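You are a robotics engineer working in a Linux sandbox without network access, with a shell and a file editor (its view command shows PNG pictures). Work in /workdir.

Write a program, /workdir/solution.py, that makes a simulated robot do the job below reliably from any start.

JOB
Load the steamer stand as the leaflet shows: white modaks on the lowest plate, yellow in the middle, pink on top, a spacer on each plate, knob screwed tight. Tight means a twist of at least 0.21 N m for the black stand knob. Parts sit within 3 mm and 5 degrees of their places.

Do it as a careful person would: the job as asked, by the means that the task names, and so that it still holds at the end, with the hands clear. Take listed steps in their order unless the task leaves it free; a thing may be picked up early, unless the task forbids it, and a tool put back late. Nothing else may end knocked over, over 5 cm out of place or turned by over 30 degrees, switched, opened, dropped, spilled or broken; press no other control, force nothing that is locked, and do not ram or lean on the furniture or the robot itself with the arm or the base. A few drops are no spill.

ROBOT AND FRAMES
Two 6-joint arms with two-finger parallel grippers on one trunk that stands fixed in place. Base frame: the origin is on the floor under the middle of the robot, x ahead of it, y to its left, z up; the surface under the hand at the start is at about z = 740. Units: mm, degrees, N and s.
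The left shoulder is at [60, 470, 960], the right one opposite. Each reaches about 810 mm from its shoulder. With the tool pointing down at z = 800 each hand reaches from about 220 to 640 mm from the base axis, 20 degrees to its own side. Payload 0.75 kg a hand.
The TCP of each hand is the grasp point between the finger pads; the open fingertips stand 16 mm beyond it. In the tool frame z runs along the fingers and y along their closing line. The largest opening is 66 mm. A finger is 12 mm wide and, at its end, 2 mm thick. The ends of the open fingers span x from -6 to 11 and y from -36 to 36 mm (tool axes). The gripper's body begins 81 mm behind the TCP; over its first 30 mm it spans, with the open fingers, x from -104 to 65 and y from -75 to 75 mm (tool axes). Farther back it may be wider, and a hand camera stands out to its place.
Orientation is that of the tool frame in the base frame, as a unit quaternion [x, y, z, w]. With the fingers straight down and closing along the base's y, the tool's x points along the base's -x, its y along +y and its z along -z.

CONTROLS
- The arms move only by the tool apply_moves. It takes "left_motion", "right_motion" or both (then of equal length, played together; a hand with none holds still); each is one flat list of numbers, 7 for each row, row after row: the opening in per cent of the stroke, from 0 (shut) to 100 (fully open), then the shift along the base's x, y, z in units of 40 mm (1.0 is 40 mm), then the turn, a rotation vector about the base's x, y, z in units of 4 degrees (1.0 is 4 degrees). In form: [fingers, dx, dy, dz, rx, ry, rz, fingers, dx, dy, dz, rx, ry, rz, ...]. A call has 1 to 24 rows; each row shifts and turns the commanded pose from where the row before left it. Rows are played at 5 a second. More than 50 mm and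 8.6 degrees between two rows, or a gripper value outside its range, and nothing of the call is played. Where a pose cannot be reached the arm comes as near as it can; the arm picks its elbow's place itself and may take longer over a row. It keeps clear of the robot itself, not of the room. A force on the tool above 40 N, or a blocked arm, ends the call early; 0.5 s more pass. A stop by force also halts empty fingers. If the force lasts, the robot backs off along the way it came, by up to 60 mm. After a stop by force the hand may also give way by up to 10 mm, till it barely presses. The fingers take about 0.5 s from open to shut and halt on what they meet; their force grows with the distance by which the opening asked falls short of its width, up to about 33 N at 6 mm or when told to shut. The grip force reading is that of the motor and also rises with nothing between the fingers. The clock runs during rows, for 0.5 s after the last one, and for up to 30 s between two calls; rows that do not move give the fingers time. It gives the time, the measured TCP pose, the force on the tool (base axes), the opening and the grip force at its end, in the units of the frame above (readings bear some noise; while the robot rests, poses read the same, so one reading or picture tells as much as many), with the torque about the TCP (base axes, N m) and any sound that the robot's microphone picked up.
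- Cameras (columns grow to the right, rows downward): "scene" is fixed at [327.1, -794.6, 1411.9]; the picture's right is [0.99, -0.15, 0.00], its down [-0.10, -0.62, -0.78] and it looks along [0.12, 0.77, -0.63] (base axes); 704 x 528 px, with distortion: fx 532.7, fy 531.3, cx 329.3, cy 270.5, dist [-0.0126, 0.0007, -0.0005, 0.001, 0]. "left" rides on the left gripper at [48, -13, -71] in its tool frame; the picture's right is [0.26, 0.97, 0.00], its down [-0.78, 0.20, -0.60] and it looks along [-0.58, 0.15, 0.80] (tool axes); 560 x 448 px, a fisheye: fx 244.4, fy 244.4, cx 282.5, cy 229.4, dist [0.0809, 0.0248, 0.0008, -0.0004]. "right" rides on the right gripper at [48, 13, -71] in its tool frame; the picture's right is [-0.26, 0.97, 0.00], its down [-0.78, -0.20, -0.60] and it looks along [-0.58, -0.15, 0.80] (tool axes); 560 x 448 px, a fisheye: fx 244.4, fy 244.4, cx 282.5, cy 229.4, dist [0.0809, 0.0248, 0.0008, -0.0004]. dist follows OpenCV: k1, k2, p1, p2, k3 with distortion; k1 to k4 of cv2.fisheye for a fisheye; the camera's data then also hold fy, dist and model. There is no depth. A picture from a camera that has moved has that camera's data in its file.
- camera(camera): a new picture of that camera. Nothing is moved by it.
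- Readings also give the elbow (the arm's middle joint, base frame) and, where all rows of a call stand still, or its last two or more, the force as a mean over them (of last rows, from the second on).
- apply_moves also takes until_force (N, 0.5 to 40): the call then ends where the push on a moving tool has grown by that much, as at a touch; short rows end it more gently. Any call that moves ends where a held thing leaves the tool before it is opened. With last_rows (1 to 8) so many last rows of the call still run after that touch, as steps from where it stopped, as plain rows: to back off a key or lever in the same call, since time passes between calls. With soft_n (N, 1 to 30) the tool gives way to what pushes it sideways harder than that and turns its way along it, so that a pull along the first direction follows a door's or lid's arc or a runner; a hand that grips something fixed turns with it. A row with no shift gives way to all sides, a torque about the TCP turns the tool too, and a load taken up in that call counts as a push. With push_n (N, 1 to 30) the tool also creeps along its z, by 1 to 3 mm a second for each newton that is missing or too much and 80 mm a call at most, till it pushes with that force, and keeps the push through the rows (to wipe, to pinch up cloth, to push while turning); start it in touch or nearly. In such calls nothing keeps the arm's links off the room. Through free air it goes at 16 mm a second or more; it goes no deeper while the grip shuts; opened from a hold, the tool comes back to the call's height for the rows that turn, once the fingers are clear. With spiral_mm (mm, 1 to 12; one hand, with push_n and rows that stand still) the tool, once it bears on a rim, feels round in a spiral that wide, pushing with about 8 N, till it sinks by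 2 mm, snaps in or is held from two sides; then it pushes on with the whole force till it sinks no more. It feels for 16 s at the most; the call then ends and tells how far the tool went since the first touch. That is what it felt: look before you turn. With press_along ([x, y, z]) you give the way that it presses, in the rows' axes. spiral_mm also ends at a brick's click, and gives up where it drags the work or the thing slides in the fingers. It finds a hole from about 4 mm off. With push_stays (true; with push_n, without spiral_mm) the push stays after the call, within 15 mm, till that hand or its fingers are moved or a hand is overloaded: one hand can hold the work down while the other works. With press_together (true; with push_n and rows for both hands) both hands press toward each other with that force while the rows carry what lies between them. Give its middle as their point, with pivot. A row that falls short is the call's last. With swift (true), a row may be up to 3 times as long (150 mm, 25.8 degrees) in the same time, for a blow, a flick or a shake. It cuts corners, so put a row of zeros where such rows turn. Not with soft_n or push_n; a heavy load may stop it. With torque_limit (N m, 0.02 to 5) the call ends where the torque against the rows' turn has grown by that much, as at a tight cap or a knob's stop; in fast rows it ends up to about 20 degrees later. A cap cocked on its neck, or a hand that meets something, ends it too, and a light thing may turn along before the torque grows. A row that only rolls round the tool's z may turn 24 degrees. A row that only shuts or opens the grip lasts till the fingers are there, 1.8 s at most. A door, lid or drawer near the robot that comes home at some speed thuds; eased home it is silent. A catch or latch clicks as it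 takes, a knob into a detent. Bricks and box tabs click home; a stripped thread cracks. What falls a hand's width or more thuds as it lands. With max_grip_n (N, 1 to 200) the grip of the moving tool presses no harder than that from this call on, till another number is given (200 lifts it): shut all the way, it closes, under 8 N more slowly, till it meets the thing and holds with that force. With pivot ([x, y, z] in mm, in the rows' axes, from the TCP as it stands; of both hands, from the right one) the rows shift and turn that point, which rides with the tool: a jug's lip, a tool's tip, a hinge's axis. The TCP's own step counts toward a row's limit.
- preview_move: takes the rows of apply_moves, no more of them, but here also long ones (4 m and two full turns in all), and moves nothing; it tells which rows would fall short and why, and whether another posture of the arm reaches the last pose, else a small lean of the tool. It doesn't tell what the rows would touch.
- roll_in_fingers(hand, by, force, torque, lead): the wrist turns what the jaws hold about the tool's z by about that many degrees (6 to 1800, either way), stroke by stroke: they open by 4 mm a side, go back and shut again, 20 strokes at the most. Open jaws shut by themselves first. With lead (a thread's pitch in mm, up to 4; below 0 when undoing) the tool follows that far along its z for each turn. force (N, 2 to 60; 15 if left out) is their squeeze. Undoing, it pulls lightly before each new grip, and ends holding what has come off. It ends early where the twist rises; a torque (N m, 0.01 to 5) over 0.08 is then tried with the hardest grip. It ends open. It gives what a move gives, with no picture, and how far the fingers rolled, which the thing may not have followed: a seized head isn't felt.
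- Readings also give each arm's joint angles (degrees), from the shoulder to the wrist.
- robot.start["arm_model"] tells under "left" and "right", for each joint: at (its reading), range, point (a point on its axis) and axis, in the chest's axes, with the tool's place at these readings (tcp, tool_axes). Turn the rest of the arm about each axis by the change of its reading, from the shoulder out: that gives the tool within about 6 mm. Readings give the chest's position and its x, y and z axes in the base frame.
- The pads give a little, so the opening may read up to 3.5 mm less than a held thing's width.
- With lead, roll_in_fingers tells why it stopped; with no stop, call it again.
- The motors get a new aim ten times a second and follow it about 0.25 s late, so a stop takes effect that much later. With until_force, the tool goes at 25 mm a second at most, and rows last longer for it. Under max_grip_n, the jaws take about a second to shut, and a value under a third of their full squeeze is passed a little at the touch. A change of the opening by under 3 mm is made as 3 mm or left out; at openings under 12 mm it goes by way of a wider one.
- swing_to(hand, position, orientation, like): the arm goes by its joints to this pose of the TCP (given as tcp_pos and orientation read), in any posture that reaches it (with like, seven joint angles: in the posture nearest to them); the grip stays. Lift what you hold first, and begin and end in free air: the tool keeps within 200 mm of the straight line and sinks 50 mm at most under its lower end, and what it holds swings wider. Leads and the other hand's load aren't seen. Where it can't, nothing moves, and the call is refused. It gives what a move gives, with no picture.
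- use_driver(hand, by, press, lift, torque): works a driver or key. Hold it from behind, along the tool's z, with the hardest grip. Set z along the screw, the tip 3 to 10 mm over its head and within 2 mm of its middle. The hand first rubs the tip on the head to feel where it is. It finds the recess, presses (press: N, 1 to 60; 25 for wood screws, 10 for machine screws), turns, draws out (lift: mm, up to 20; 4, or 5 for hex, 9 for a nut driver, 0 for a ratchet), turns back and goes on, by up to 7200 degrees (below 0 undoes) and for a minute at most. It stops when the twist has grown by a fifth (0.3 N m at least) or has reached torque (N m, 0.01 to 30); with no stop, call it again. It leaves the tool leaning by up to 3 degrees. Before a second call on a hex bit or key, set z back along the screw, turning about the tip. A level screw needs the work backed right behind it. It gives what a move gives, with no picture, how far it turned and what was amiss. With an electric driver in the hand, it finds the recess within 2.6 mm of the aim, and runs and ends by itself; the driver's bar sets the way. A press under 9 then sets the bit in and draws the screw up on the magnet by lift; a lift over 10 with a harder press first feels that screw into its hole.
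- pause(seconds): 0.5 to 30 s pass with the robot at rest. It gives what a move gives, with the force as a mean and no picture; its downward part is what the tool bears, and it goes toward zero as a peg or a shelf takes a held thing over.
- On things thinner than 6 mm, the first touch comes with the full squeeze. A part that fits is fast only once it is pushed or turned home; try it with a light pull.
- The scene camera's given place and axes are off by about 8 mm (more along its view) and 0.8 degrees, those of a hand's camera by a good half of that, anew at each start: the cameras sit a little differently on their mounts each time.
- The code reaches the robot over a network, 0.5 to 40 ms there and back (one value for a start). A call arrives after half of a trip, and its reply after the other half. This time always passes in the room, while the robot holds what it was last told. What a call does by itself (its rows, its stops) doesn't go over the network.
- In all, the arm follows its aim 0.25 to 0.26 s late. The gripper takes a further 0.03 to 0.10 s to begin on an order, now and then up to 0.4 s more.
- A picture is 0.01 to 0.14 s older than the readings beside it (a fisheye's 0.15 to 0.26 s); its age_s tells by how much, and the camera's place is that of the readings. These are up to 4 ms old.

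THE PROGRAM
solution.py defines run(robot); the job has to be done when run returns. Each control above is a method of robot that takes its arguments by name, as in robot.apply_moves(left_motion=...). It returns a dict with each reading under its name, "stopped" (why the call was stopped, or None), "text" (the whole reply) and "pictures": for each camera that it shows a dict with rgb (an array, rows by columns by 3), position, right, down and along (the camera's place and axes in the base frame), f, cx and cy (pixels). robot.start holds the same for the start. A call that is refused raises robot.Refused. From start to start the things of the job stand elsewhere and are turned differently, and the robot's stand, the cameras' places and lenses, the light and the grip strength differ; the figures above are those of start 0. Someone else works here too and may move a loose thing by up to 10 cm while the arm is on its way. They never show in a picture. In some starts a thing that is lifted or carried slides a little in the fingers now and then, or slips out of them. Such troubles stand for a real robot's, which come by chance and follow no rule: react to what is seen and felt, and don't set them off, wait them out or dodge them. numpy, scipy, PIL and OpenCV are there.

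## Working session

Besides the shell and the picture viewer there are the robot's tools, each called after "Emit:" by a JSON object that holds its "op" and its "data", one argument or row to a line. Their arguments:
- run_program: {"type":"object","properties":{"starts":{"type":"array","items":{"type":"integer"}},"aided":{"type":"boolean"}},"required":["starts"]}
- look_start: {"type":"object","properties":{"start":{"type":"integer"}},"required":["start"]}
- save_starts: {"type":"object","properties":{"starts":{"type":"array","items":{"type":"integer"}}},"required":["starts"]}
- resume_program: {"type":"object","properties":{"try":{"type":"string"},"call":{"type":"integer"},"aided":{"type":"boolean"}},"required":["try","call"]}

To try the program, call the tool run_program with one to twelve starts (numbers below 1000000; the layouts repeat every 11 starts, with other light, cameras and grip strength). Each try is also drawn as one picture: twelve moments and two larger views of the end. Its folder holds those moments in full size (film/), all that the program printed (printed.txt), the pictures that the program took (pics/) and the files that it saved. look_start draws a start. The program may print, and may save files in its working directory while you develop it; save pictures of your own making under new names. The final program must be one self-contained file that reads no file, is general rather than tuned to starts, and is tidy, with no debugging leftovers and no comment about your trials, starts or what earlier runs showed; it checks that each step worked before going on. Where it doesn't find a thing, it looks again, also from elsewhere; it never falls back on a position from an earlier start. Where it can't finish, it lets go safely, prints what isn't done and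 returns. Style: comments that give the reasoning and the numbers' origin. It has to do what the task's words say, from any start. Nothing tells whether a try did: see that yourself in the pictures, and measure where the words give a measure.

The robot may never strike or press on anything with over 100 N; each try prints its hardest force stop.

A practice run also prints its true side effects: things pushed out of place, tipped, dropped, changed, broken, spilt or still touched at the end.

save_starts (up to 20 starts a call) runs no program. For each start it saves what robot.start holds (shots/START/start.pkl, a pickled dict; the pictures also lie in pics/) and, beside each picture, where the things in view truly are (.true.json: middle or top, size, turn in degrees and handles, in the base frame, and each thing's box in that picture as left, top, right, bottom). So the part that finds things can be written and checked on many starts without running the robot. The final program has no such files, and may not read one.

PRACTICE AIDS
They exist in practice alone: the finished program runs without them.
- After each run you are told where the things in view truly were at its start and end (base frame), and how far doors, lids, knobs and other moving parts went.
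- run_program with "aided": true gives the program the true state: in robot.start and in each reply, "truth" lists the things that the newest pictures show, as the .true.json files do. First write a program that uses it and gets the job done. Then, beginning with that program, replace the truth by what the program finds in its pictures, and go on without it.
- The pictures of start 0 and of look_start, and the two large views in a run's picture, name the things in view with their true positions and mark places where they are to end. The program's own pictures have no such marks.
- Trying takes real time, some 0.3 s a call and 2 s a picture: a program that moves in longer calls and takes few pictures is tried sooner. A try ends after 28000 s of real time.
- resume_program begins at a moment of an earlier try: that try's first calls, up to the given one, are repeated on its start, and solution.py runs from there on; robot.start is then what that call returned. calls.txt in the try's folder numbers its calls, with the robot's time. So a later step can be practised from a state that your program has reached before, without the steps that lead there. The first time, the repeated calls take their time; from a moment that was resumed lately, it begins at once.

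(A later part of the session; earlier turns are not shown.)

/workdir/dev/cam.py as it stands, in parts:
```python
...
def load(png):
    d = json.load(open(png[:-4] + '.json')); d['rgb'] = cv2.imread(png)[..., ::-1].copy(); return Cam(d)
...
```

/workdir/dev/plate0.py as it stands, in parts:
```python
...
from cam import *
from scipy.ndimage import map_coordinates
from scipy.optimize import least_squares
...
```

View /workdir/v/g0.png

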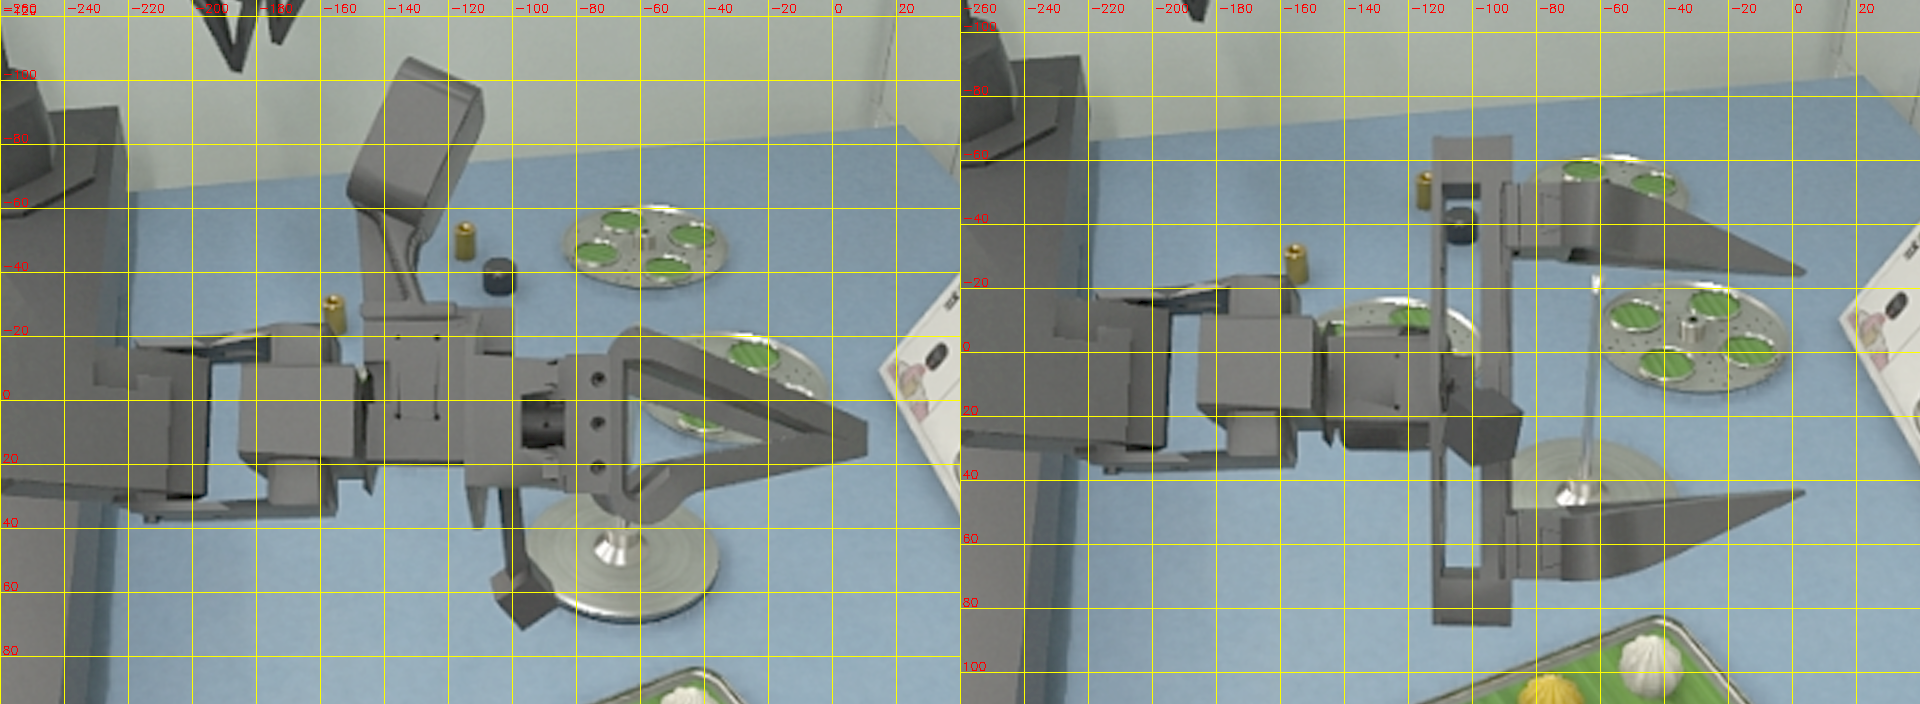

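```bash
mkdir -p /workdir/src; cd /workdir/src; cat > a_geom.py <<'E'
import itertools

import cv2
import numpy as np
from scipy.ndimage import map_coordinates
from scipy.spatial.transform import Rotation

DEG = np.pi / 180
UP = np.array([0., 0., 1.])
TABLE = 740.


class Trouble(Exception):
    """A step that cannot be finished; the text says why."""


# ---------------------------------------------------------------- geometry

def rx(a):
    c, s = np.cos(a * DEG), np.sin(a * DEG)
    return np.array([[1, 0, 0], [0, c, -s], [0, s, c]])


def ry(a):
    c, s = np.cos(a * DEG), np.sin(a * DEG)
    return np.array([[c, 0, s], [0, 1, 0], [-s, 0, c]])


def rz(a):
    c, s = np.cos(a * DEG), np.sin(a * DEG)
    return np.array([[c, -s, 0], [s, c, 0], [0, 0, 1]])


def turn(vector):
    """The matrix of a rotation vector in degrees."""
    return cv2.Rodrigues(np.asarray(vector, float) * DEG)[0]


def rotvec(R):
    return Rotation.from_matrix(R).as_rotvec(degrees=True)


def skew(v):
    return np.array([[0, -v[2], v[1]], [v[2], 0, -v[0]], [-v[1], v[0], 0]])


def norm(v):
    return np.linalg.norm(v, axis=-1)


def unit(v):
    return v / np.maximum(norm(v), 1e-9)[..., None]


def wrap(angle, period=360.):
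    return (angle + period / 2) % period - period / 2


def bearing(v):
    return np.arctan2(v[1], v[0]) / DEG


def toward(heading):
    return rz(heading)[:, 0]


def lean(R):
    """How far a thing's axis is off the vertical, in degrees."""
    return np.arccos(np.clip(R[2, 2], -1, 1)) / DEG


def at_height(p, z):
    return np.array([p[0], p[1], z], float)


def pointing(heading, tilt, roll=0.):
    """Tool orientation: fingers down, their tips swung out by tilt toward heading."""
    return rz(heading) @ ry(180 - tilt) @ rz(roll)


def ring(radius, z, n):
    a = np.arange(n) * 2 * np.pi / n
    return np.column_stack([radius * np.cos(a), radius * np.sin(a), np.full(n, float(z))])


# -------------------------------------------------------------- kinematics
# Link lengths and ranges are those of robot.start["arm_model"]. The left arm's
# first, fourth and sixth joints count the other way round.

SHOULDER = {'left': np.array([60., 470., 960.]), 'right': np.array([60., -470., 960.])}
JOINT_SIGN = {'left': np.array([-1, 1, 1, -1, 1, -1.]), 'right': np.ones(6)}
UPPER_ARM, FOREARM, HAND = np.array([59.55, 0., 300.]), 300., 199.8
WRIST_TO_TOOL = np.array([[0, 0, 1], [0, 1, 0], [-1, 0, 0.]])
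JOINT_LOW = np.array([-175, -104, 2, -175, -105, -175.])
JOINT_HIGH = np.array([175, 70, 178, 175, 126, 175.])


def chain(side, q):
    """TCP, tool axes, and a point and the axis of each joint, for an ideal arm."""
    R1 = rz(q[0])
    R2 = R1 @ ry(q[1])
    R3 = R2 @ ry(q[2] - 90)
    R4 = R3 @ rx(q[3])
    R5 = R4 @ ry(q[4])
    shoulder = SHOULDER[side]
    elbow = shoulder + R2 @ UPPER_ARM
    wrist = elbow + R3[:, 0] * FOREARM
    return (wrist + R5[:, 0] * HAND, R5 @ rx(q[5]) @ WRIST_TO_TOOL,
            np.array([shoulder, shoulder, elbow, wrist, wrist, wrist]),
            np.array([UP, R1[:, 1], R1[:, 1], R3[:, 0], R4[:, 1], R5[:, 0]]))


def jacobian(points, axes, at):
    """Shift of the point at (mm) and turn (degrees) for a degree about each axis."""
    return np.vstack([np.cross(axes, at - points).T * DEG, axes.T])


def ideal_joints(side, p, R):
    """Joint angles of an ideal arm for a tool pose, elbow up and wrist bent down; or None."""
    w = p - R[:, 2] * HAND - SHOULDER[side]
    upper = norm(UPPER_ARM)
    c = (w @ w - upper ** 2 - FOREARM ** 2) / (2 * upper * FOREARM)
    if abs(c) > 1:
        return None
    bend, crank = np.arccos(c), np.arctan2(UPPER_ARM[0], UPPER_ARM[2])
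    rise = np.arctan2(FOREARM * np.sin(bend), upper + FOREARM * c)
    q1, q2, q3 = bearing(w), (np.arctan2(norm(w[:2]), w[2]) - rise - crank) / DEG, (bend + crank) / DEG
    M = (rz(q1) @ ry(q2 + q3 - 90)).T @ R @ WRIST_TO_TOOL.T
    return np.array([q1, q2, q3, np.arctan2(M[1, 0], -M[2, 0]) / DEG,
                     np.arccos(np.clip(M[0, 0], -1, 1)) / DEG, np.arctan2(M[0, 1], M[0, 2]) / DEG])


def read_joints(side, reply):
    """Joint readings come in tenths of a degree; the TCP and elbow readings sharpen them."""
    q = np.array(reply[side + '_joint angles'])[[0, 1, 3, 4, 5, 6]] * JOINT_SIGN[side]
    p, R, points, axes = chain(side, q)
    J = jacobian(points, axes, p)
    read_R = Rotation.from_quat(reply[side + '_orientation']).as_matrix()
    rows = [J[:3] / .1, J[3:] / .05, jacobian(points, axes, points[2])[:3] * [1, 1, 0, 0, 0, 0] / .1,
            np.eye(6) / .035]
    gaps = [(reply[side + '_tcp_pos'] - p) / .1, rotvec(read_R @ R.T) / .05,
            (reply[side + '_elbow'] - points[2]) / .1, np.zeros(6)]
    return q + np.linalg.lstsq(np.vstack(rows), np.concatenate(gaps), rcond=None)[0]


class Build:
    """One arm as it really is: x holds the zero errors of its six joints, the shift and tilt of
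    its mount, and the shift and turn of its camera on the hand."""

    # Spread of these errors: the hand lies 2 to 6 degrees and a centimetre or two off its
    # readings, the camera about 5 mm and half a degree off its given place.
    SPREAD = np.array([1.5, 1.5, 2, 3, 3, 3, 10, 10, 8, .4, .4, 4, 4, 4, .5, .5, .5])

    def __init__(self, side, start):
        self.side = side
        self.x = np.zeros(len(self.SPREAD))
        p, R = chain(side, read_joints(side, start))[:2]
        picture = start['pictures'][side]
        self.lens_p = (picture['position'] - p) @ R
        self.lens_R = R.T @ picture_axes(picture)

    def base(self):
        tilt = turn([*self.x[9:11], 0])
        return SHOULDER[self.side] + self.x[6:9] - tilt @ SHOULDER[self.side], tilt

    def chain(self, q):
        p, R, points, axes = chain(self.side, q + self.x[:6])
        shift, tilt = self.base()
        return tilt @ p + shift, tilt @ R, points @ tilt.T + shift, axes @ tilt.T

    def tool(self, q):
        return self.chain(q)[:2]

    def joints(self, p, R):
        """The readings at which the tool truly has this pose, or None."""
        shift, tilt = self.base()
        q = ideal_joints(self.side, (p - shift) @ tilt, tilt.T @ R)
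        return None if q is None else q - self.x[:6]

    def lens(self):
        """The camera's pose in the tool frame."""
        return self.lens_p + self.x[11:14], turn(self.x[14:17]) @ self.lens_R

    def camera(self, q):
        """The camera's pose in the room, and how it shifts and turns with each entry of x."""
        p, R, points, axes = self.chain(q)
        lens_p, lens_R = self.lens()
        eye = p + R @ lens_p
        J = np.zeros((6, len(self.x)))
        J[:, :6] = jacobian(points, axes, eye)
        J[:3, 6:9] = np.eye(3)
        J[:, 9:11] = jacobian(points[:2], np.eye(3)[:2], eye)
        J[:3, 11:14] = J[3:, 14:17] = R
        return eye, R @ lens_R, J


def picture_axes(picture):
    axes = np.column_stack([picture['right'], picture['down'], picture['along']])
    return Rotation.from_matrix(axes).as_matrix()
E
cat > b_arm.py <<'E'


# ------------------------------------------------------------ moving an arm

class Arm:
    """Moves one arm to true poses in spite of its soft joints and their friction.

    A joint moves only once its command leads it by the friction's dead band, on top of the sag
    under gravity. So each joint's command leads in the way it has to go, and at the end of a
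    move falls back to the middle of the band, where the joint stays put.
    """

    BAND = np.array([.25, .7, .4, .16, .16, .28])      # degrees of lag in a slow move
    SCATTER = np.array([.1, .12, .25, .17, .17, .2])   # how far from its aim a joint then stops
    STROKE = 66.

    def __init__(self, robot, side):
        self.robot, self.side = robot, side
        self.build = Build(side, robot.start)
        self.grip = 100.
        self.payload = 0.
        self.bias = np.zeros(6)
        self.command = None
        self.note(robot.start)

    def note(self, reply):
        self.reply = reply
        self.q = read_joints(self.side, reply)
        self.opening = reply[self.side + '_opening']
        return reply

    def pose(self):
        return self.build.tool(self.q)

    def sag(self, q):
        """Degrees that each joint hangs below its command: lever arms times stiffness."""
        p, _, points, axes = chain(self.side, q)
        elbow, wrist, tip = (np.cross(at - points, -UP) @ axes.T for at in (points[2], points[3], p))
        own = np.array([0, 2.2 * elbow[1, 1] + 1.43 * tip[1, 1], 1.95 * wrist[2, 2],
                        2.4 * tip[3, 3], 2.4 * tip[4, 4], 0])
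        return (own + self.payload * np.array([0, 2.2, 3, 8, 8, 0]) * np.diag(tip)) / 1000 - self.bias

    def anchor(self):
        """Rows are steps from a commanded pose that is never reported: set it outright."""
        self.command = chain(self.side, self.q - self.sag(self.q))[:2]
        self.note(self.robot.swing_to(
            hand=self.side, position=self.command[0].tolist(),
            orientation=Rotation.from_matrix(self.command[1]).as_quat().tolist()))

    def play(self, commands, grips=None, **options):
        """Sends joint commands as rows; gives the reason if the robot stopped them."""
        grips = [self.grip] * len(commands) if grips is None else grips
        for first in range(0, len(commands), 24):
            rows = []
            for q, grip in zip(commands[first:first + 24], grips[first:]):
                p, R = chain(self.side, q)[:2]
                rows += [grip, *((p - self.command[0]) / 40), *(rotvec(R @ self.command[1].T) / 4)]
                self.command = p, R
            reply = self.note(self.robot.apply_moves(
                **{self.side + '_motion': [float(v) for v in rows]}, **options))
            if reply['stopped']:
                self.command = chain(self.side, self.q)[:2]
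                return reply['stopped']
        return None

    def follow(self, path, free=True, **options):
        """Leads the joints along a path of readings, one a row. In free air the miss at its end
        is due to the sag alone, and is learned."""
        start, commands, lead = self.q, [], np.zeros(6)
        for before, q in zip([start, *path], path):
            lead = np.where(np.abs(q - before) > 1e-3, np.sign(q - before), lead)
            commands.append(q - self.sag(q) + lead * self.BAND)
        commands += [commands[-1]] * 2 + [path[-1] - self.sag(path[-1])]
        stopped = self.play(commands, **options)
        if stopped:
            raise Trouble(f'the {self.side} arm was stopped: {stopped}')
        if free:
            self.bias += .3 * np.abs(lead) * np.clip(path[-1] - self.q, -.6, .6)

    def joints(self, p, R):
        q = self.build.joints(p, R)
        if q is None or np.any(q < JOINT_LOW) or np.any(q > JOINT_HIGH):
            raise Trouble(f'the {self.side} arm cannot reach {np.round(p)}')
        return q

    def paced(self, waypoints, speed):
        """Rows along joint waypoints, speeding up and slowing down gently. A row makes at most
        speed mm and a fifth as many degrees, which leaves room for the lead within its limits."""
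        waypoints = np.array(waypoints)
        poses = [chain(self.side, q)[:2] for q in waypoints]
        steps = [max(norm(b[0] - a[0]), 5 * norm(rotvec(b[1] @ a[1].T)), 2.5 * np.abs(v - u).max(), 1e-6)
                 for a, b, u, v in zip(poses, poses[1:], waypoints, waypoints[1:])]
        length = np.r_[0, np.cumsum(steps)]
        n = int(np.ceil(length[-1] / speed)) + (4 if length[-1] > 4 else 0)
        rate = np.minimum(np.minimum(np.arange(1, n + 1), np.arange(n, 0, -1) - .5), 3.5)
        marks = np.cumsum(rate) / rate.sum() * length[-1]
        return list(np.column_stack([np.interp(marks, length, joint) for joint in waypoints.T]))

    def line(self, p, R=None, speed=25., free=True, **options):
        """Moves the TCP in a straight line."""
        p0, R0 = self.pose()
        swing = np.zeros(3) if R is None else rotvec(R @ R0.T)
        n = int(max(norm(p - p0) / 10, norm(swing) / 3)) + 1
        way = [self.joints(p0 + (p - p0) * k / n, turn(swing * k / n) @ R0) for k in range(1, n + 1)]
        self.follow(self.paced([self.q, *way], speed), free, **options)

    def sweep(self, p, R, speed=30.):
        """Moves by the joints; for free air only."""
        goal = self.joints(p, R)
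        n = int(np.abs(goal - self.q).max() / 4) + 2
        self.follow(self.paced(np.linspace(self.q, goal, n), speed))

    def miss(self, p, R, point=np.zeros(3)):
        """How far a point of the tool and the tool's axes are from their places at pose p, R."""
        now_p, now_R = self.pose()
        return np.r_[p + R @ point - now_p - now_R @ point, rotvec(R @ now_R.T)]

    def nudge(self, p, R, tolerance, point=np.zeros(3), free=True):
        """One small step toward a pose. Each joint that moves adds its scatter, so only the
        set of joints moves that promises the least miss."""
        scale = 1 / np.array(tolerance, float)[[0, 0, 1, 2, 2, 3]]
        now_p, now_R, points, axes = self.build.chain(self.q)
        J = jacobian(points, axes, now_p + now_R @ point) * scale[:, None]
        miss, options = self.miss(p, R, point) * scale, []
        for used in itertools.product([0., 1.], repeat=6):
            A = J * used
            step = np.linalg.solve(A.T @ A + .02 * np.eye(6), A.T @ miss)
            options.append((np.sum((miss - A @ step) ** 2) + .5 * np.sum((A * self.SCATTER) ** 2), step))
        step = min(options[1:], key=lambda option: option[0])[1]
        n = int(norm((J @ step / scale)[:3]) / 2) + 1
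        self.follow([self.q + step * k / n for k in range(1, n + 1)], free)

    def settle(self, p, R, tolerance=(.7, 1.5, 1., 2.), point=np.zeros(3), tries=8):
        """Nudges till the miss is within tolerance: mm across, mm in height, degrees of lean,
        degrees about the vertical."""
        for left in range(tries, -1, -1):
            miss = self.miss(p, R, point)
            if np.all(np.array([norm(miss[:2]), abs(miss[2]), norm(miss[3:5]), abs(miss[5])]) < tolerance):
                return True
            if left:
                self.nudge(p, R, tolerance, point)
        return False

    def fingers(self, width, rows=4, **options):
        """Opens or shuts to this width in mm while the arm rests."""
        self.grip = float(np.clip(100 * width / self.STROKE, 0, 100))
        self.play([self.q - self.sag(self.q)] * rows, **options)
        return self.opening
E
cat > c_view.py <<'E'


# ------------------------------------------------------------------ pictures

class View:
    """A fisheye picture of a hand camera, with the joint readings at which it was taken."""

    def __init__(self, picture, build, q, opening):
        self.build, self.q, self.opening = build, q, opening
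        self.rgb = picture['rgb'].astype(np.float32)
        self.gray = self.rgb.mean(2)
        self.focal = np.array([picture['f'], picture['fy']])
        self.centre = np.array([picture['cx'], picture['cy']])
        self.dist = np.array(picture['dist'])
        self.place()

    def place(self):
        self.p, self.R = self.build.camera(self.q)[:2]

    def pixel(self, X):
        """Pixels of points that are given in the camera's frame."""
        r = np.hypot(X[..., 0], X[..., 1]) + 1e-9
        angle = np.arctan2(r, X[..., 2])
        radius = angle * np.polyval([*self.dist[::-1], 1], np.minimum(angle, 1.6) ** 2)
        return X[..., :2] * (radius / r)[..., None] * self.focal + self.centre

    def project(self, X):
        return self.pixel((X - self.p) @ self.R)

    def ray(self, uv):
        m = (np.asarray(uv, float) - self.centre) / self.focal
        angles = np.linspace(0, 1.5, 300)
        angle = np.interp(norm(m), angles * np.polyval([*self.dist[::-1], 1], angles ** 2), angles)
        return np.concatenate([unit(m) * np.sin(angle)[..., None], np.cos(angle)[..., None]], -1) @ self.R.T

    def on_level(self, uv, z):
        d = self.ray(uv)
        return self.p + d * ((z - self.p[2]) / np.minimum(d[..., 2], -1e-3))[..., None]

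    def inside(self, uv, margin=3):
        return np.all((uv > margin) & (uv < np.array(self.gray.shape[::-1]) - 1 - margin), -1)

    def plan(self, image, xs, ys, z):
        """The image as seen from straight above, if all in it lay at height z."""
        uv = self.project(np.stack([*np.meshgrid(xs, ys), np.full((len(ys), len(xs)), z)], -1))
        return cv2.remap(image, uv.astype(np.float32), None, cv2.INTER_LINEAR)


def blur(image, sigma):
    return cv2.GaussianBlur(image, (0, 0), sigma)


def sample(image, uv):
    return map_coordinates(image, [uv[..., 1], uv[..., 0]], order=1, mode='nearest')


def peak_offset(before, peak, after):
    """Where between three samples the parabola through them has its top."""
    return np.clip(.5 * (before - after) / np.minimum(before - 2 * peak + after, -1e-9), -.5, .5)


def find_edges(cue, uv, outward, reach):
    """Looks along each normal for the steepest fall of the cue; gives the places and the falls."""
    s = np.arange(-reach - 1.5, reach + 1.6, .5)
    profile = sample(cue, uv[:, None] + outward[:, None] * s[:, None])
    fall = profile[:, :-4] - profile[:, 4:]
    i, k = np.arange(len(uv)), 1 + (fall[:, 1:-1] * (1 - .3 * (s[3:-3] / reach) ** 2)).argmax(1)
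    offset = s[k + 2] + .5 * peak_offset(fall[i, k - 1], fall[i, k], fall[i, k + 1])
    is_peak = (fall[i, k] >= fall[i, k - 1]) & (fall[i, k] >= fall[i, k + 1])
    return uv + outward * offset[:, None], fall[i, k] * is_peak


class Fit:
    """A thing's pose as one view shows it, kept in the camera's frame."""

    def __init__(self, view, p, R, information, good, tried):
        self.view, self.good, self.tried = view, good, tried
        self.local_p, self.local_R = (p - view.p) @ view.R, view.R.T @ R
        axes = np.kron(np.eye(2), view.R)
        self.covariance = axes.T @ np.linalg.inv(information) @ axes

    def pose(self):
        self.view.place()
        return self.view.p + self.view.R @ self.local_p, self.view.R @ self.local_R

    def in_tool(self):
        lens_p, lens_R = self.view.build.lens()
        return lens_p + lens_R @ self.local_p, lens_R @ self.local_R


def align(view, p, R, match, reaches, spread):
    """Shifts and turns a model till it lies on the picture.

    match(p, R, reach) gives model points, for each a direction in the picture, the pixel where
    it was found and that pixel's uncertainty. spread says how far the pose may be from the
    given one (mm and degrees, room axes).
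    """
    p0, R0, prior = p, R, np.diag(1 / np.array(spread, float) ** 2)
    for reach in reaches:
        points, direction, found, sigma = match(p, R, reach)
        if len(points) < 8:
            return None
        for _ in range(3):
            arms = points @ R.T
            uv = view.project(p + arms)
            slope = np.column_stack([((view.project(p + arms + .01 * e) - uv) * direction).sum(1) / .01
                                     for e in np.eye(3)])
            J = np.hstack([slope, np.cross(arms, slope) * DEG]) / sigma[:, None]
            gap = ((found - uv) * direction).sum(1)
            weight = 1 / (1 + (gap / np.maximum(1.5 * sigma, reach / 3)) ** 2)
            information = J.T @ (J * weight[:, None]) + prior
            step = np.linalg.solve(information, J.T @ (weight * gap / sigma)
                                   + prior @ np.r_[p0 - p, rotvec(R0 @ R.T)])
            p, R = p + step[:3], turn(step[3:]) @ R
    good = np.abs(gap) < np.minimum(2.5 * sigma, 1.2)
    fit = Fit(view, p, R, information, good.sum(), len(good))
    fit.sharp = np.sum(good & (sigma < .3)) // 2
    fit.debug = found, good
    return fit


# -------------------------------------------------------------------- plates
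# A plate's frame lies in the middle of its top face, x through a cup. Sizes as measured in the
# pictures: four green cups and, between them, rows of steam holes.

PLATE_RADIUS, PLATE_SHEET, HUB_RADIUS, HUB_TOP = 81., 2., 10.3, 18.
CUPS, CUP_RADIUS = ring(50., .5, 4), 21.9
HOLES = np.array([r * toward(45 + 90 * k + side) for k in range(4)
                  for r, side in ((28, 0), (40, 0), (52, 0), (72, 0), (64, 6.875), (64, -6.875))])


def greenness(view):
    r, g, b = np.moveaxis(blur(view.rgb, .8), 2, 0)
    return (g - .65 * b - .35 * r) / (g + 20)


def plate_candidates(view, around, radius, heights):
    """Places where four green spots stand round a bare middle: the fourth harmonic of the green
    on a ring finds them at any turn, and its phase is that turn."""
    pitch = 4.
    X, Y = np.meshgrid(*[np.arange(-92, 93, pitch)] * 2)
    r, a = np.hypot(X, Y), np.arctan2(Y, X)
    cups = (norm(np.stack([X, Y], -1)[:, :, None] - CUPS[:, :2]).min(-1) < CUP_RADIUS)
    band, bare = (r > 30) & (r < 70), (r < 24) | (r > 78) & (r < 92)
    wave = band * np.exp(4j * a) / np.sum(cups * band * np.cos(4 * a))
    xs, ys = (np.arange(c - radius - 92, c + radius + 93, pitch) for c in around[:2])
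    green, found = (greenness(view) > .2).astype(np.float32), []
    for z in heights:
        plan = view.plan(green, xs, ys, z)
        real, imaginary, stray = (cv2.filter2D(plan, -1, kernel.astype(np.float32))
                                  for kernel in (wave.real, wave.imag, bare / bare.sum()))
        score = np.hypot(real, imaginary) - 2 * stray
        for j, i in zip(*np.nonzero((score > .4) & (score == cv2.dilate(score, np.ones((21, 21)))))):
            found.append((score[j, i], np.array([xs[i], ys[j], z]),
                          rz(bearing([real[j, i], imaginary[j, i]]) / 4)))
    best = []
    for _, p, R in sorted(found, key=lambda item: -item[0]):
        if norm(p[:2] - around[:2]) < radius and all(
                norm(unit(p - view.p) - unit(other - view.p)) * norm(p - view.p) > 40 for other, _ in best):
            best.append((p, R))
    return best


def fit_plate(view, p, R, spread=(40, 40, 40, 8, 8, 20), reaches=(10, 6, 4, 2.5, 2, 2, 2)):
    """The cups' outlines bring the model close; the holes, found to 0.2 px, make it exact."""
    green = greenness(view)
    spots = (blur(view.gray, 2.2) - blur(view.gray, .9)) / (blur(view.gray, 3) + 10)
    radial = np.tile(ring(1, 0, 36), (4, 1))
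    rims = np.repeat(CUPS, 36, 0) + CUP_RADIUS * radial

    def match(p, R, reach):
        uv = view.project(rims @ R.T + p)
        along = view.project((rims + np.cross(UP, radial)) @ R.T + p) - uv
        outward = unit(along[:, ::-1] * [1, -1])
        outward *= np.sign(((view.project((rims + radial) @ R.T + p) - uv) * outward).sum(1))[:, None]
        found, fall = find_edges(green, uv, outward, reach)
        ok = (view.inside(found) & (fall > .06) & (sample(green, found - 2 * outward) > .2)
              & (sample(view.gray, found + 2.5 * outward) > 60))
        holes = [(hole, spot) for hole, guess in zip(HOLES, view.project(HOLES @ R.T + p))
                 for spot in find_spot(view, spots, guess)] if reach < 3 else []
        points = [rims[ok]] + [[hole, hole] for hole, _ in holes]
        direction = [outward[ok]] + [np.eye(2)] * len(holes)
        found = [found[ok]] + [[spot, spot] for _, spot in holes]
        sigma = np.r_[np.full(ok.sum(), .6 if len(holes) < 10 else 3.), np.full(2 * len(holes), .2)]
        return np.vstack(points), np.vstack(direction), np.vstack(found), sigma

    fit = align(view, p, R, match, reaches, spread)
    return fit if fit and fit.sharp >= 8 else None


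def find_spot(view, spots, guess):
    """The dark spot within two pixels of the guess, as a list of none or one."""
    if not view.inside(guess, 6):
        return []
    u, v = np.round(guess).astype(int) - 2
    j, i = np.unravel_index(spots[v:v + 5, u:u + 5].argmax(), (5, 5))
    u, v = u + i, v + j
    near, gray = spots[v - 1:v + 2, u - 1:u + 2], view.gray[v - 3:v + 4, u - 3:u + 4]
    if near[1, 1] < max(.02, near.max()) or gray.min() < .25 * gray.max():
        return []
    return [np.array([u + peak_offset(*near[1]), v + peak_offset(*near[:, 1])])]
E
cat > d_survey.py <<'E'


# --------------------------------------------------------------- calibration

class Mark:
    """A thing at rest: x, y, z and its turn about the vertical. With level, z is known."""

    def __init__(self, p, yaw=0., level=None, flat=False):
        self.x, self.level, self.flat = np.r_[p, yaw].astype(float), level, flat
        self.guess = self.x.copy()

    @property
    def p(self):
        return self.x[:3].copy()

    @property
    def R(self):
        return rz(self.x[3])


class Survey:
    """Finds both arms' errors and the places of the things together, by least squares over all
    sightings so far: a thing at rest has to come out at one place from every view."""

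    VIEW_SCATTER = np.diag([.3, .3, .3, .08, .08, .08]) ** 2   # play that no reading shows

    def __init__(self, builds):
        self.builds, self.views, self.marks = builds, {}, []
        self.lenses = {}

    def add(self, mark, fit):
        if mark not in self.marks:
            self.marks.append(mark)
        self.views.setdefault(fit.view, []).append((mark, fit))

    def equations(self, view, sightings, slot, size):
        """The gaps between sightings and marks, their slopes and covariance, for one view."""
        eye, axes, slope = view.build.camera(view.q)
        both, gaps, J, G, blocks = np.kron(np.eye(2), axes), [], [], [], []
        for mark, fit in sightings:
            n = 6 if mark.flat else 3
            arm, seen_R = axes @ fit.local_p, axes @ fit.local_R
            yaw = mark.x[3] + 90 * np.round((bearing(seen_R[:, 0]) - mark.x[3]) / 90)
            carry = np.block([[np.eye(3), -skew(arm) * DEG], [np.zeros((3, 3)), np.eye(3)]])[:n]
            row = np.zeros((n, size))
            row[:, slot[view.build]] = carry @ slope
            row[:, slot[mark]] = -np.eye(6)[:n, [0, 1, 2, 5]]
            gaps.append(np.r_[eye + arm - mark.p, rotvec(seen_R @ rz(-yaw))][:n])
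            blocks.append((both @ fit.covariance @ both.T)[:n, :n])
            J.append(row)
            G.append(carry)
        return gaps, J, G, blocks

    def solve(self, rounds=2):
        owners, slot, size = self.builds + self.marks, {}, 0
        for owner in owners:
            slot[owner] = slice(size, size + len(owner.x))
            size += len(owner.x)
        mean, weight = np.zeros(size), np.zeros(size)
        for build in self.builds:
            weight[slot[build]] = build.SPREAD ** -2.
            if build in self.lenses:
                mean[slot[build]][11:14], weight[slot[build]][11:14] = self.lenses[build], .3 ** -2
        for mark in self.marks:
            mean[slot[mark]], weight[slot[mark]] = mark.guess, 1e-6
            if mark.level is not None:
                mean[slot[mark]][2], weight[slot[mark]][2] = mark.level, .3 ** -2
        for _ in range(rounds):
            x = np.concatenate([owner.x for owner in owners])
            H, g = np.diag(weight), weight * (mean - x)
            for view, sightings in self.views.items():
                gaps, J, G, blocks = self.equations(view, sightings, slot, size)
                doubts = [getattr(fit, 'doubt', 1.) for _, fit in sightings]
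                C = block_diag(*[b * d for b, d in zip(blocks, doubts)])
                C += np.vstack(G) @ self.VIEW_SCATTER @ np.vstack(G).T
                WJ = np.linalg.solve(C, np.vstack(J))
                H += np.vstack(J).T @ WJ
                g -= WJ.T @ np.concatenate(gaps)
                view.equations = gaps, J, G, blocks
            step = np.linalg.solve(H, g)
            for owner in owners:
                owner.x += step[slot[owner]]
            # A sighting that stays far off its mark counts for less in the next round.
            for view, sightings in self.views.items():
                for (_, fit), gap, row, carry, block in zip(sightings, *view.equations):
                    left = gap + row @ step
                    fit.chi = left @ np.linalg.solve(block + carry @ self.VIEW_SCATTER @ carry.T, left) / len(left)
                    fit.doubt = max(1., fit.chi / 3) ** 2
        self.covariance = np.linalg.inv(H)
        self.slot = slot
E
sed -i 's/^from scipy.ndimage import map_coordinates/from scipy.linalg import block_diag\nfrom scipy.ndimage import map_coordinates/' a_geom.py
cat > /workdir/build.sh <<'E'
#!/bin/bash
# usage: build.sh [extra files]  -> solution.py from the library parts plus the extras
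cd /workdir; cat src/[a-y]_*.py > dev/lib.py; cat dev/lib.py "$@" > solution.py; python3 -c "import ast;ast.parse(open('solution.py').read())"
E
chmod +x /workdir/build.sh; cat src/[a-y]_*.py 2>/dev/null; cd /workdir; cat src/[a-y]_*.py > dev/lib.py
cat > dev/t1.py <<'E'
from lib import *
import pickle,time
np.set_printoptions(precision=2, suppress=True, linewidth=200)
for s in (8,6):
    log=pickle.load(open(f'../runs/007_start{s}/log.pkl','rb')); st=pickle.load(open(f'../shots/{s}/start.pkl','rb'))
    B={h:Build(h,st) for h in SHOULDER}; S=Survey(list(B.values())); marks=[]
    cnt={'left':0,'right':0}
    for l in log:
        if l[0]=='cam' and l[2]=='pose':
            h=l[1]; cnt[h]+=1
            if cnt[h]%3: continue
            t=time.time()
            v=View(l[3]['pictures'][h],B[h],read_joints(h,l[4]),66)
            c=plate_candidates(v,np.array([550,200.]),450,[742] if sum(vv.build is B[h] for vv in S.views)>2 else [712,742,772]); t1=time.time()
            fits=[f for f in (fit_plate(v,*x) for x in c) if f]; t2=time.time()
            pre=[]
            for f in fits:
                p,R=f.pose(); m=[m for m in marks if norm(m.p[:2]-p[:2])<80]
                if not m: m=[Mark(p,bearing(R[:,0]),742,True)]; marks+=m
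                pre.append(p-m[0].p); S.add(m[0],f)
            S.solve(3)
            print(h,len(c),[int(f.sharp) for f in fits],np.array([f.chi for f in fits]),*pre,'t %.2f %.2f %.2f'%(t1-t,t2-t1,time.time()-t2))
    for h in B: print(h,B[h].x); print('   sd',np.sqrt(np.diag(S.covariance))[S.slot[B[h]]])
    print([m.x for m in marks]); print([(t['centre'],t['yaw']) for t in log[-1][3]['truth'] if 'plate' in t['name']])
E
cd dev; python3 t1.py
```

```text
left 6 [24] [0.] [0. 0. 0.] t 0.09 0.08 0.00
left 6 [22] [0.06] [ 0.94 -1.68 -0.45] t 0.07 0.08 0.00
left 5 [24] [0.01] [0. 0. 0.] t 0.07 0.07 0.00
left 9 [22, 21] [0.08 0.4 ] [0. 0. 0.] [-0.42  3.53 -3.03] t 0.03 0.12 0.00
left 8 [24, 13] [0.19 1.43] [0.38 0.46 0.01] [ 0.16  0.28 -0.04] t 0.03 0.11 0.01
left 5 [23] [0.08] [-1.07 -0.87 -0.18] t 0.03 0.07 0.01
left 5 [23] [0.46] [ 0.36 -0.31  0.06] t 0.03 0.07 0.01
left 8 [24, 15] [0.24 0.39] [ 0.33 -0.27 -0.1 ] [-0.32 -0.16  0.09] t 0.03 0.11 0.01
left 5 [23] [0.07] [-0.29 -0.56 -0.14] t 0.03 0.07 0.01
left 5 [24] [0.33] [ 0.26  0.13 -0.12] t 0.03 0.07 0.01
right 10 [24] [0.] [ 3.98 23.38  6.05] t 0.07 0.14 0.01
right 10 [24] [0.08] [-0.55  0.33 -0.24] t 0.07 0.14 0.01
right 11 [24, 13] [0.28 2.95] [ 2.41  0.57 -0.91] [ 1.21 -0.46  1.1 ] t 0.07 0.15 0.01
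right 8 [22, 13] [0.71 1.67] [-0.96 -0.58  0.12] [-1.58 -0.81  0.7 ] t 0.03 0.11 0.02
right 5 [24] [0.25] [ 0.23 -0.32 -0.04] t 0.03 0.07 0.02
right 6 [23] [0.12] [ 2.48 -0.35  0.32] t 0.03 0.08 0.02
right 7 [24, 9] [ 0.41 11.26] [-0.52  0.18 -0.82] [ 3.74  3.8  -4.26] t 0.03 0.09 0.02
right 8 [24, 24] [0.42 0.5 ] [ 0.23  0.96 -0.06] [0.   0.17 0.11] t 0.03 0.12 0.02
left [ 0.07  0.42 -0.26 -2.16  0.31  2.23  0.55  0.28 -2.38 -0.13 -0.29 -1.92 -0.33  8.22 -0.11 -0.16  0.07]
   sd [0.67 0.22 0.19 0.07 0.12 0.5  8.9  7.11 1.31 0.09 0.09 0.22 0.44 0.87 0.05 0.05 0.49]
right [-0.47 -0.26  0.35 -0.8   2.16  2.29 -0.55 -0.28 -2.05 -0.04  0.14  4.87 -1.06 -1.55  0.25  0.07  0.09]
   sd [0.66 0.39 0.21 0.08 0.1  0.52 8.9  7.11 1.27 0.28 0.19 0.26 0.52 0.89 0.06 0.06 0.49]
[array([387.62, -29.26, 742.07, -44.18]), array([652.45, 323.03, 742.04,  41.17]), array([643.86,  78.77, 741.89, -13.02])]
[([392.0, -23.0, 750.0], -89.0), ([647.0, 86.0, 750.0], -58.0), ([653.0, 331.0, 750.0], -93.0)]
left 6 [17] [0.] [0. 0. 0.] t 0.07 0.09 0.00
left 7 [9, 8] [  1.06 122.4 ] [ 0.07 -0.59 -2.26] [0. 0. 0.] t 0.06 0.11 0.00
left 10 [23, 13] [0.07 0.21] [-12.   -19.67  -0.45] [0. 0. 0.] t 0.06 0.13 0.00
left 8 [13, 14] [0.05 0.14] [0.72 0.16 1.52] [ 1.32  0.24 -0.01] t 0.02 0.10 0.01
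left 7 [16, 9] [0.43 1.  ] [ 0.68 -0.21  1.96] [ 1.32 -0.18  1.46] t 0.02 0.09 0.01
left 5 [12] [1.36] [4.03 0.97 1.25] t 0.02 0.07 0.01
left 5 [13] [0.46] [ 2.81  0.72 -0.09] t 0.02 0.07 0.01
left 8 [15, 14] [0.39 0.44] [ 0.48 -0.01  0.23] [ 0.67 -1.64  1.19] t 0.02 0.10 0.01
left 7 [15] [0.64] [-0.34 -0.07  0.09] t 0.02 0.09 0.01
left 5 [10] [1.39] [3.42 0.34 0.75] t 0.02 0.06 0.01
right 7 [24] [0.] [-19.98  15.43   8.73] t 0.06 0.09 0.01
right 7 [17] [0.05] [-0.38  0.42  0.23] t 0.06 0.09 0.01
right 10 [21] [0.08] [ 0.84  0.6  -0.43] t 0.06 0.14 0.01
right 7 [13] [0.38] [-0.52 -0.05  0.41] t 0.02 0.09 0.01
right 5 [19] [0.13] [-0.73 -0.33 -0.11] t 0.02 0.07 0.02
right 7 [21] [0.61] [ 0.21 -0.08 -0.54] t 0.03 0.09 0.02
right 9 [10, 12] [0.53 0.98] [-0.22 -0.27  0.23] [ 0.82 -0.92 -0.58] t 0.03 0.12 0.02
right 5 [18] [0.46] [ 0.63  0.3  -0.26] t 0.03 0.07 0.02
left [ 0.61  0.67 -0.61 -4.22 -4.43 -3.54 -1.12  0.95  2.72 -0.28  0.02  3.02 -0.64  2.97 -0.54 -0.2  -0.1 ]
   sd [0.67 0.29 0.26 0.08 0.12 0.5  8.93 7.11 1.3  0.08 0.12 0.28 0.5  1.05 0.05 0.06 0.49]
right [-0.53  0.86 -0.76 -2.1   0.62  2.75  1.12 -0.95 -4.25  0.09 -0.28 -0.05 -1.9   1.01  0.21 -0.06  0.1 ]
   sd [0.67 0.4  0.28 0.11 0.16 0.52 8.93 7.11 1.56 0.28 0.21 0.26 0.52 1.05 0.08 0.07 0.49]
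[array([398.89,  27.31, 742.21,   1.36]), array([691.79,  72.84, 742.03, -25.87]), array([711.43, 271.38, 741.76,  -9.88])]
[([388.0, 36.0, 750.0], 47.0), ([680.0, 85.0, 750.0], -70.0), ([696.0, 284.0, 750.0], -54.0)]
```

```bash
cd /workdir; cat > dev/xp.py <<'E'

import pickle
np.set_printoptions(precision=2, suppress=True, linewidth=200)
class XP:
    """experiment harness (aided)"""
    def __init__(s, robot, state=None):
        s.r = robot; s.A = {h: Arm(robot, h) for h in SHOULDER} if state is None else None
        s.log = []; s.plates = []; s.tr = {}
        if state is None:
            s.S = Survey([a.build for a in s.A.values()]); s.truth(robot.start)
    def truth(s, rep):
        t = rep.get('truth', []); t = t if isinstance(t, list) else sum(t.values(), [])
        s.now = t
        for x in t:
            L = s.tr.setdefault(x['name'], [])
            k = [i for i, y in enumerate(L) if norm(np.array(y['centre']) - x['centre']) < 15]
            if k: L[k[0]] = x
            else: L.append(x)
        return t
    def cam(s, h, tag=''):
        rep = s.r.camera(camera=h); s.truth(rep)
        if h == 'scene': s.log.append((tag, h, rep, None, None, None)); return
        a = s.A[h]; s.log.append((tag, h, rep, a.q.copy(), a.opening, a.build.x.copy()))
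        return View(rep['pictures'][h], a.build, a.q.copy(), a.opening)
    def see_plates(s, v):
        n = sum(vv.build is v.build for vv in s.S.views)
        c = plate_candidates(v, np.array([550, 200.]), 450, [742] if n > 2 else [712, 742, 772])
        fits = [f for f in (fit_plate(v, *x) for x in c) if f and f.sharp >= 10]; out = []
        for f in fits:
            p, R = f.pose(); m = [m for m in s.plates if norm(m.p[:2] - p[:2]) < 80]
            if not m: m = [Mark(p, bearing(R[:, 0]), 742, True)]; s.plates += m
            out.append(p - m[0].p); s.S.add(m[0], f)
        if fits: s.S.solve(3)
        print('plates', v.build.side, len(c), [int(f.sharp) for f in fits], *out)
    def aim(s, h, target, dist, heading, tilt, roll=0):
        R = pointing(heading, tilt, roll); lp, lR = s.A[h].build.lens()
        look = unit(R @ (lR[:, 2] - .3 * lR[:, 1]))
        return target - look * dist - R @ lp, R
    def calibrate(s):
        for h, a in s.A.items():
            a.anchor(); p, R = a.pose(); a.line(at_height(p, max(p[2], 1020)))
        for h, a in s.A.items():
            sg = 1 if h == 'left' else -1; a.sweep(np.array([320, 400. * sg, 1020]), pointing(-15 * sg, 0))
        st = np.array([t['centre'] for t in sum(s.tr.values(), []) if 'foot' in t['name']][0])
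        for h, a in s.A.items():
            sg = 1 if h == 'left' else -1
            for x, y, hd, tl, ro in ([(320, 400, -15, 0, 0), (520, 420, -5, 15, 0), (520, 180, -30, 15, 0), (330, 150, -50, 5, 0)] if h == 'left' else [(320, -400, 15, 0, 0), (500, -330, 15, 10, 0), (500, -100, 40, 15, 0), (350, -80, 55, 5, 0)]):
                a.sweep(np.array([x, y, 1005.]), pointing(hd, tl, ro)); s.see_plates(s.cam(h, 'high'))
            near = sorted(s.plates, key=lambda m: norm(m.p - SHOULDER[h]))
            todo = [(0, 230, 0, 10, 0), (0, 220, 35, 35, 0), (0, 220, -35, 35, 0), (0, 240, 0, 15, 90), (0, 240, 0, 15, -90), (0, 240, 0, 20, 150)] + ([(1, 200, 0, 30, 0), (2, 200, 0, 30, 0)] if h == 'left' else [])
            for k, d, hd, tl, ro in todo:
                m = near[k]; b = bearing(m.p - SHOULDER[h])
                for more in range(0, 40, 5):
                    p, R = s.aim(h, m.p, d + 2 * more, b + hd * (1 - more / 50), tl + more, ro); q = a.build.joints(p, R)
                    if q is not None and q[2] > 40 and 15 < q[4] < 118 and np.all(q < JOINT_HIGH - 5) and np.all(q > JOINT_LOW + 5) and p[0] > 290 and (p[2] > 975 or norm(p[:2] - st[:2]) > 190): break
                else: print('no pose'); continue
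                now = a.pose()[0]
                if min(norm(p[:2] - st[:2]), norm(now[:2] - st[:2])) < 260 and now[2] < 985: a.line(at_height(now, 990)); a.sweep(at_height(p, max(p[2], 990)) if a.build.joints(at_height(p, max(p[2], 990)), R) is not None else p, R)
                a.sweep(p, R); print('   sweep miss', a.miss(p, R), 'bias', a.bias); s.see_plates(s.cam(h, 'cal'))
            a.line(at_height(a.pose()[0], 1000) + [-20, 0, 0]); a.sweep(np.array([320, 400. * sg, 1020]), pointing(-15 * sg, 0))
            print(h, a.build.x, '\n  sd', np.sqrt(np.diag(s.S.covariance))[s.S.slot[a.build]])
        T = np.array([min((t['centre'] for t in s.tr['steamer plate']), key=lambda c: norm(m.p - c)) for m in s.plates])[:, :2]; M = np.array([m.p[:2] for m in s.plates])
        a, b = T - T.mean(0), M - M.mean(0); ang = np.degrees(np.arctan2((a[:, 0] * b[:, 1] - a[:, 1] * b[:, 0]).sum(), (a * b).sum()))
        s.gauge = (ang, np.r_[M.mean(0), 0] - rz(ang) @ np.r_[T.mean(0), 0]); print('gauge', s.gauge, [s.w(np.r_[t, 742]) - m.p for t, m in zip(T, s.plates)])
    def w(s, c): return rz(s.gauge[0]) @ np.array(c, float) + s.gauge[1]
    def find(s, word): return [(s.w(t['centre']), t) for t in sum(s.tr.values(), []) if word in t['name']]
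    def show(s, h, tag=''):
        a = s.A[h]; p, R = a.pose(); r = a.reply
        print(tag, h, 'tcp', p, 'tilt %.1f' % (180 - lean(R)), 'q', a.q, 'F', r[h + '_contact_force'], 'M', r[h + '_moment'], 'open', a.opening, r[h + '_gripper_force'], 't', r['clock'], [(k, v) for k, v in r.items() if not k.startswith(('left', 'right', 'chest')) and k not in ('text', 'truth', 'pictures', 'clock', 'stopped')])
    def things(s, *words):
        for t in s.now:
            if any(w in t['name'] for w in words): print('      ', t['name'], s.w(t['centre']), {k: v for k, v in t.items() if k not in ('name', 'centre', 'box')})
    def save(s): pickle.dump(s.log, open('log.pkl', 'wb'))
E
cat > dev/e6.py <<'E'
def run(robot):
    x = XP(robot)
    try:
        x.calibrate()
        a = x.A['right']; st = x.find('foot')[0][0]; b = bearing(st - SHOULDER['right']); hd = b + 28; R = pointing(hd, 52)
        a.sweep(at_height(st - 70 * toward(hd), 985), R); x.cam('right', 'rod')
        a.line(at_height(st - 70 * toward(hd), 830)); x.cam('right', 'rod')
        p = at_height(st, 800) - 5 * R[:, 2]; a.line(p, speed=15); print('miss', a.miss(p, R))
        for k in range(4): a.nudge(p, R, (.7, 1.5, 1, 2)); print('miss', a.miss(p, R))
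        x.cam('right', 'rodgrip'); x.things('foot')
        a.fingers(0, 6); x.show('right', 'shut'); x.cam('right', 'rodshut'); x.things('foot')
        goal = p + np.r_[(np.array([330, -20.]) - st[:2]), 0]
        for k in range(1, 5):
            a.line(p + (goal - p) * k / 4, R, speed=8, free=False); x.show('right', 'drag'); x.truth(a.reply); x.things('foot')
        x.cam('right', 'dragged'); x.things('foot'); x.cam('scene')
        a.fingers(66); x.show('right', 'open'); x.cam('right', 'open'); x.things('foot')
        a.line(a.pose()[0] - 60 * toward(hd) + [0, 0, 40]); x.cam('right', 'off'); x.things('foot')
        a.line(at_height(a.pose()[0], 1000)); a.sweep(np.array([320, -400., 1020]), pointing(15, 0)); x.cam('scene'); x.things('foot')
    finally: x.save()
E
./build.sh dev/xp.py dev/e6.py
```

```text
(no output)
```

Emit:
{"op": "run_program", "data": {
  "starts": [0],
  "aided": true
}}

```text
start 0: the program crashed; ended at 105 s after 48 calls; force stops 0; side effects: none; picture: runs/008_start0/film.png
truly, at the start (base frame, mm): steamer stand foot middle [551.0, -63.0, 840.0], turned -96.0 degrees; steamer plate middle [435.0, 147.0, 750.0], turned -78.0 degrees; brass spacer middle [369.0, 281.0, 756.0], turned -13.0 degrees; white modak middle [387.0, -437.0, 764.0], turned 1.0 degrees; white modak middle [345.0, -300.0, 764.0], turned -73.0 degrees; white modak middle [551.0, -236.0, 764.0], turned -100.0 degrees; white modak middle [573.0, -305.0, 764.0], turned -63.0 degrees; steamer plate middle [692.0, 129.0, 750.0], turned -85.0 degrees; brass spacer middle [506.0, 394.0, 756.0], turned 106.0 degrees; yellow modak middle [594.0, -374.0, 764.0], turned -26.0 degrees; yellow modak middle [504.0, -326.0, 764.0], turned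 -174.0 degrees; yellow modak middle [456.0, -416.0, 764.0], turned 112.0 degrees; yellow modak middle [483.0, -257.0, 764.0], turned 149.0 degrees; steamer plate middle [681.0, 376.0, 750.0], turned 145.0 degrees; brass spacer middle [302.0, 220.0, 756.0], turned 136.0 degrees; pink modak middle [414.0, -278.0, 764.0], turned 38.0 degrees
truly, at the end (base frame, mm): steamer stand foot middle [551.0, -63.0, 840.0], turned -96.0 degrees; steamer plate middle [435.0, 147.0, 750.0], turned -78.0 degrees; brass spacer middle [369.0, 281.0, 756.0], turned -13.0 degrees; white modak middle [387.0, -437.0, 764.0], turned 1.0 degrees; white modak middle [345.0, -300.0, 764.0], turned -73.0 degrees; white modak middle [551.0, -236.0, 764.0], turned -100.0 degrees; white modak middle [573.0, -305.0, 764.0], turned -63.0 degrees; steamer plate middle [692.0, 129.0, 750.0], turned -85.0 degrees; brass spacer middle [506.0, 394.0, 756.0], turned 106.0 degrees; yellow modak middle [594.0, -374.0, 764.0], turned -26.0 degrees; yellow modak middle [504.0, -326.0, 764.0], turned -174.0 degrees; yellow modak middle [456.0, -416.0, 764.0], turned 112.0 degrees; yellow modak middle [483.0, -257.0, 764.0], turned 149.0 degrees; steamer plate middle [681.0, 376.0, 750.0], turned 145.0 degrees; brass spacer middle [302.0, 220.0, 756.0], turned 136.0 degrees; pink modak middle [414.0, -278.0, 764.0], turned 38.0 degrees

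plates left 6 [19] [-0.9   0.06  0.39]
   sweep miss [ 1.81  1.87 -3.19  0.25  0.26  0.03] bias [ 0.14 -0.13 -0.13  0.12  0.14  0.02]
plates left 7 [23] [ 1.28 -0.1   0.52]
   sweep miss [-3.04 -0.35 -1.88  0.17  0.35 -0.18] bias [ 0.06 -0.13 -0.03  0.1   0.15  0.01]
plates left 8 [24, 20] [ 0.12  2.78 -1.15] [-0.16  2.74 -1.11]
   sweep miss [-3.    0.26 -0.43  0.05  0.27  0.09] bias [-0.01 -0.19  0.09  0.07  0.17 -0.07]
plates left 8 [24, 15] [ 0.53  0.23 -0.22] [ 0.58 -0.27  1.19]
   sweep miss [ 1.25  1.05 -1.17  0.23  0.29  0.12] bias [ 0.06 -0.1  -0.    0.05  0.28 -0.03]
plates left 3 [22] [0.63 0.18 0.2 ]
   sweep miss [ 0.12  0.51 -0.64 -0.08 -0.09 -0.03] bias [ 0.09 -0.08  0.03 -0.04  0.21  0.07]
plates left 10 [22, 17] [ 0.01  0.6  -0.08] [ 0.43  0.47 -0.48]
   sweep miss [ 0.18 -0.58 -2.53 -0.05  0.04 -0.23] bias [ 0.07  0.2  -0.3  -0.03  0.14  0.08]
plates left 5 [20] [0.6  0.49 1.64]
left [-0.66  0.37 -0.08 -0.9   3.62  1.47  0.01  0.   -1.27  0.04 -0.13 -0.24 -4.62 -5.63 -0.09 -0.39  0.1 ] 
  sd [ 1.41  0.15  0.1   0.04  0.06  0.49 10.   10.    0.99  0.07  0.09  0.24  0.44  0.64  0.04  0.04  0.49]
plates right 0 []
plates right 0 []
plates right 10 [23, 16] [ 14.57  -8.17 -15.98] [ 12.97  -3.96 -20.12]
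plates right 11 [15] [-2.06 -1.46  0.16]
   sweep miss [-1.88  0.63 -2.36 -0.01  0.11  0.09] bias [ 0.05  0.05 -0.02  0.07 -0.22 -0.06]
plates right 8 [24] [-0.73  2.98  1.56]
Traceback (most recent call last):
  File "solution.py", line 716, in run
    x.calibrate()
    ~~~~~~~~~~~^^
  File "solution.py", line 697, in calibrate
    if min(norm(p[:2] - st[:2]), norm(now[:2] - st[:2])) < 260 and now[2] < 985: a.line(at_height(now, 990)); a.sweep(at_height(p, max(p[2], 990)) if a.build.joints(at_height(p, max(p[2], 990)), R) is not None else p, R)
                                                                                 ~~~~~~^^^^^^^^^^^^^^^^^^^^^
  File "solution.py", line 304, in line
    way = [self.joints(p0 + (p - p0) * k / n, turn(swing * k / n) @ R0) for k in range(1, n + 1)]
           ~~~~~~~~~~~^^^^^^^^^^^^^^^^^^^^^^^^^^^^^^^^^^^^^^^^^^^^^^^^^
  File "solution.py", line 283, in joints
    raise Trouble(f'the {self.side} arm cannot reach {np.round(p)}')
<run_path>.Trouble: the right arm cannot reach [382.  82. 970.]
```

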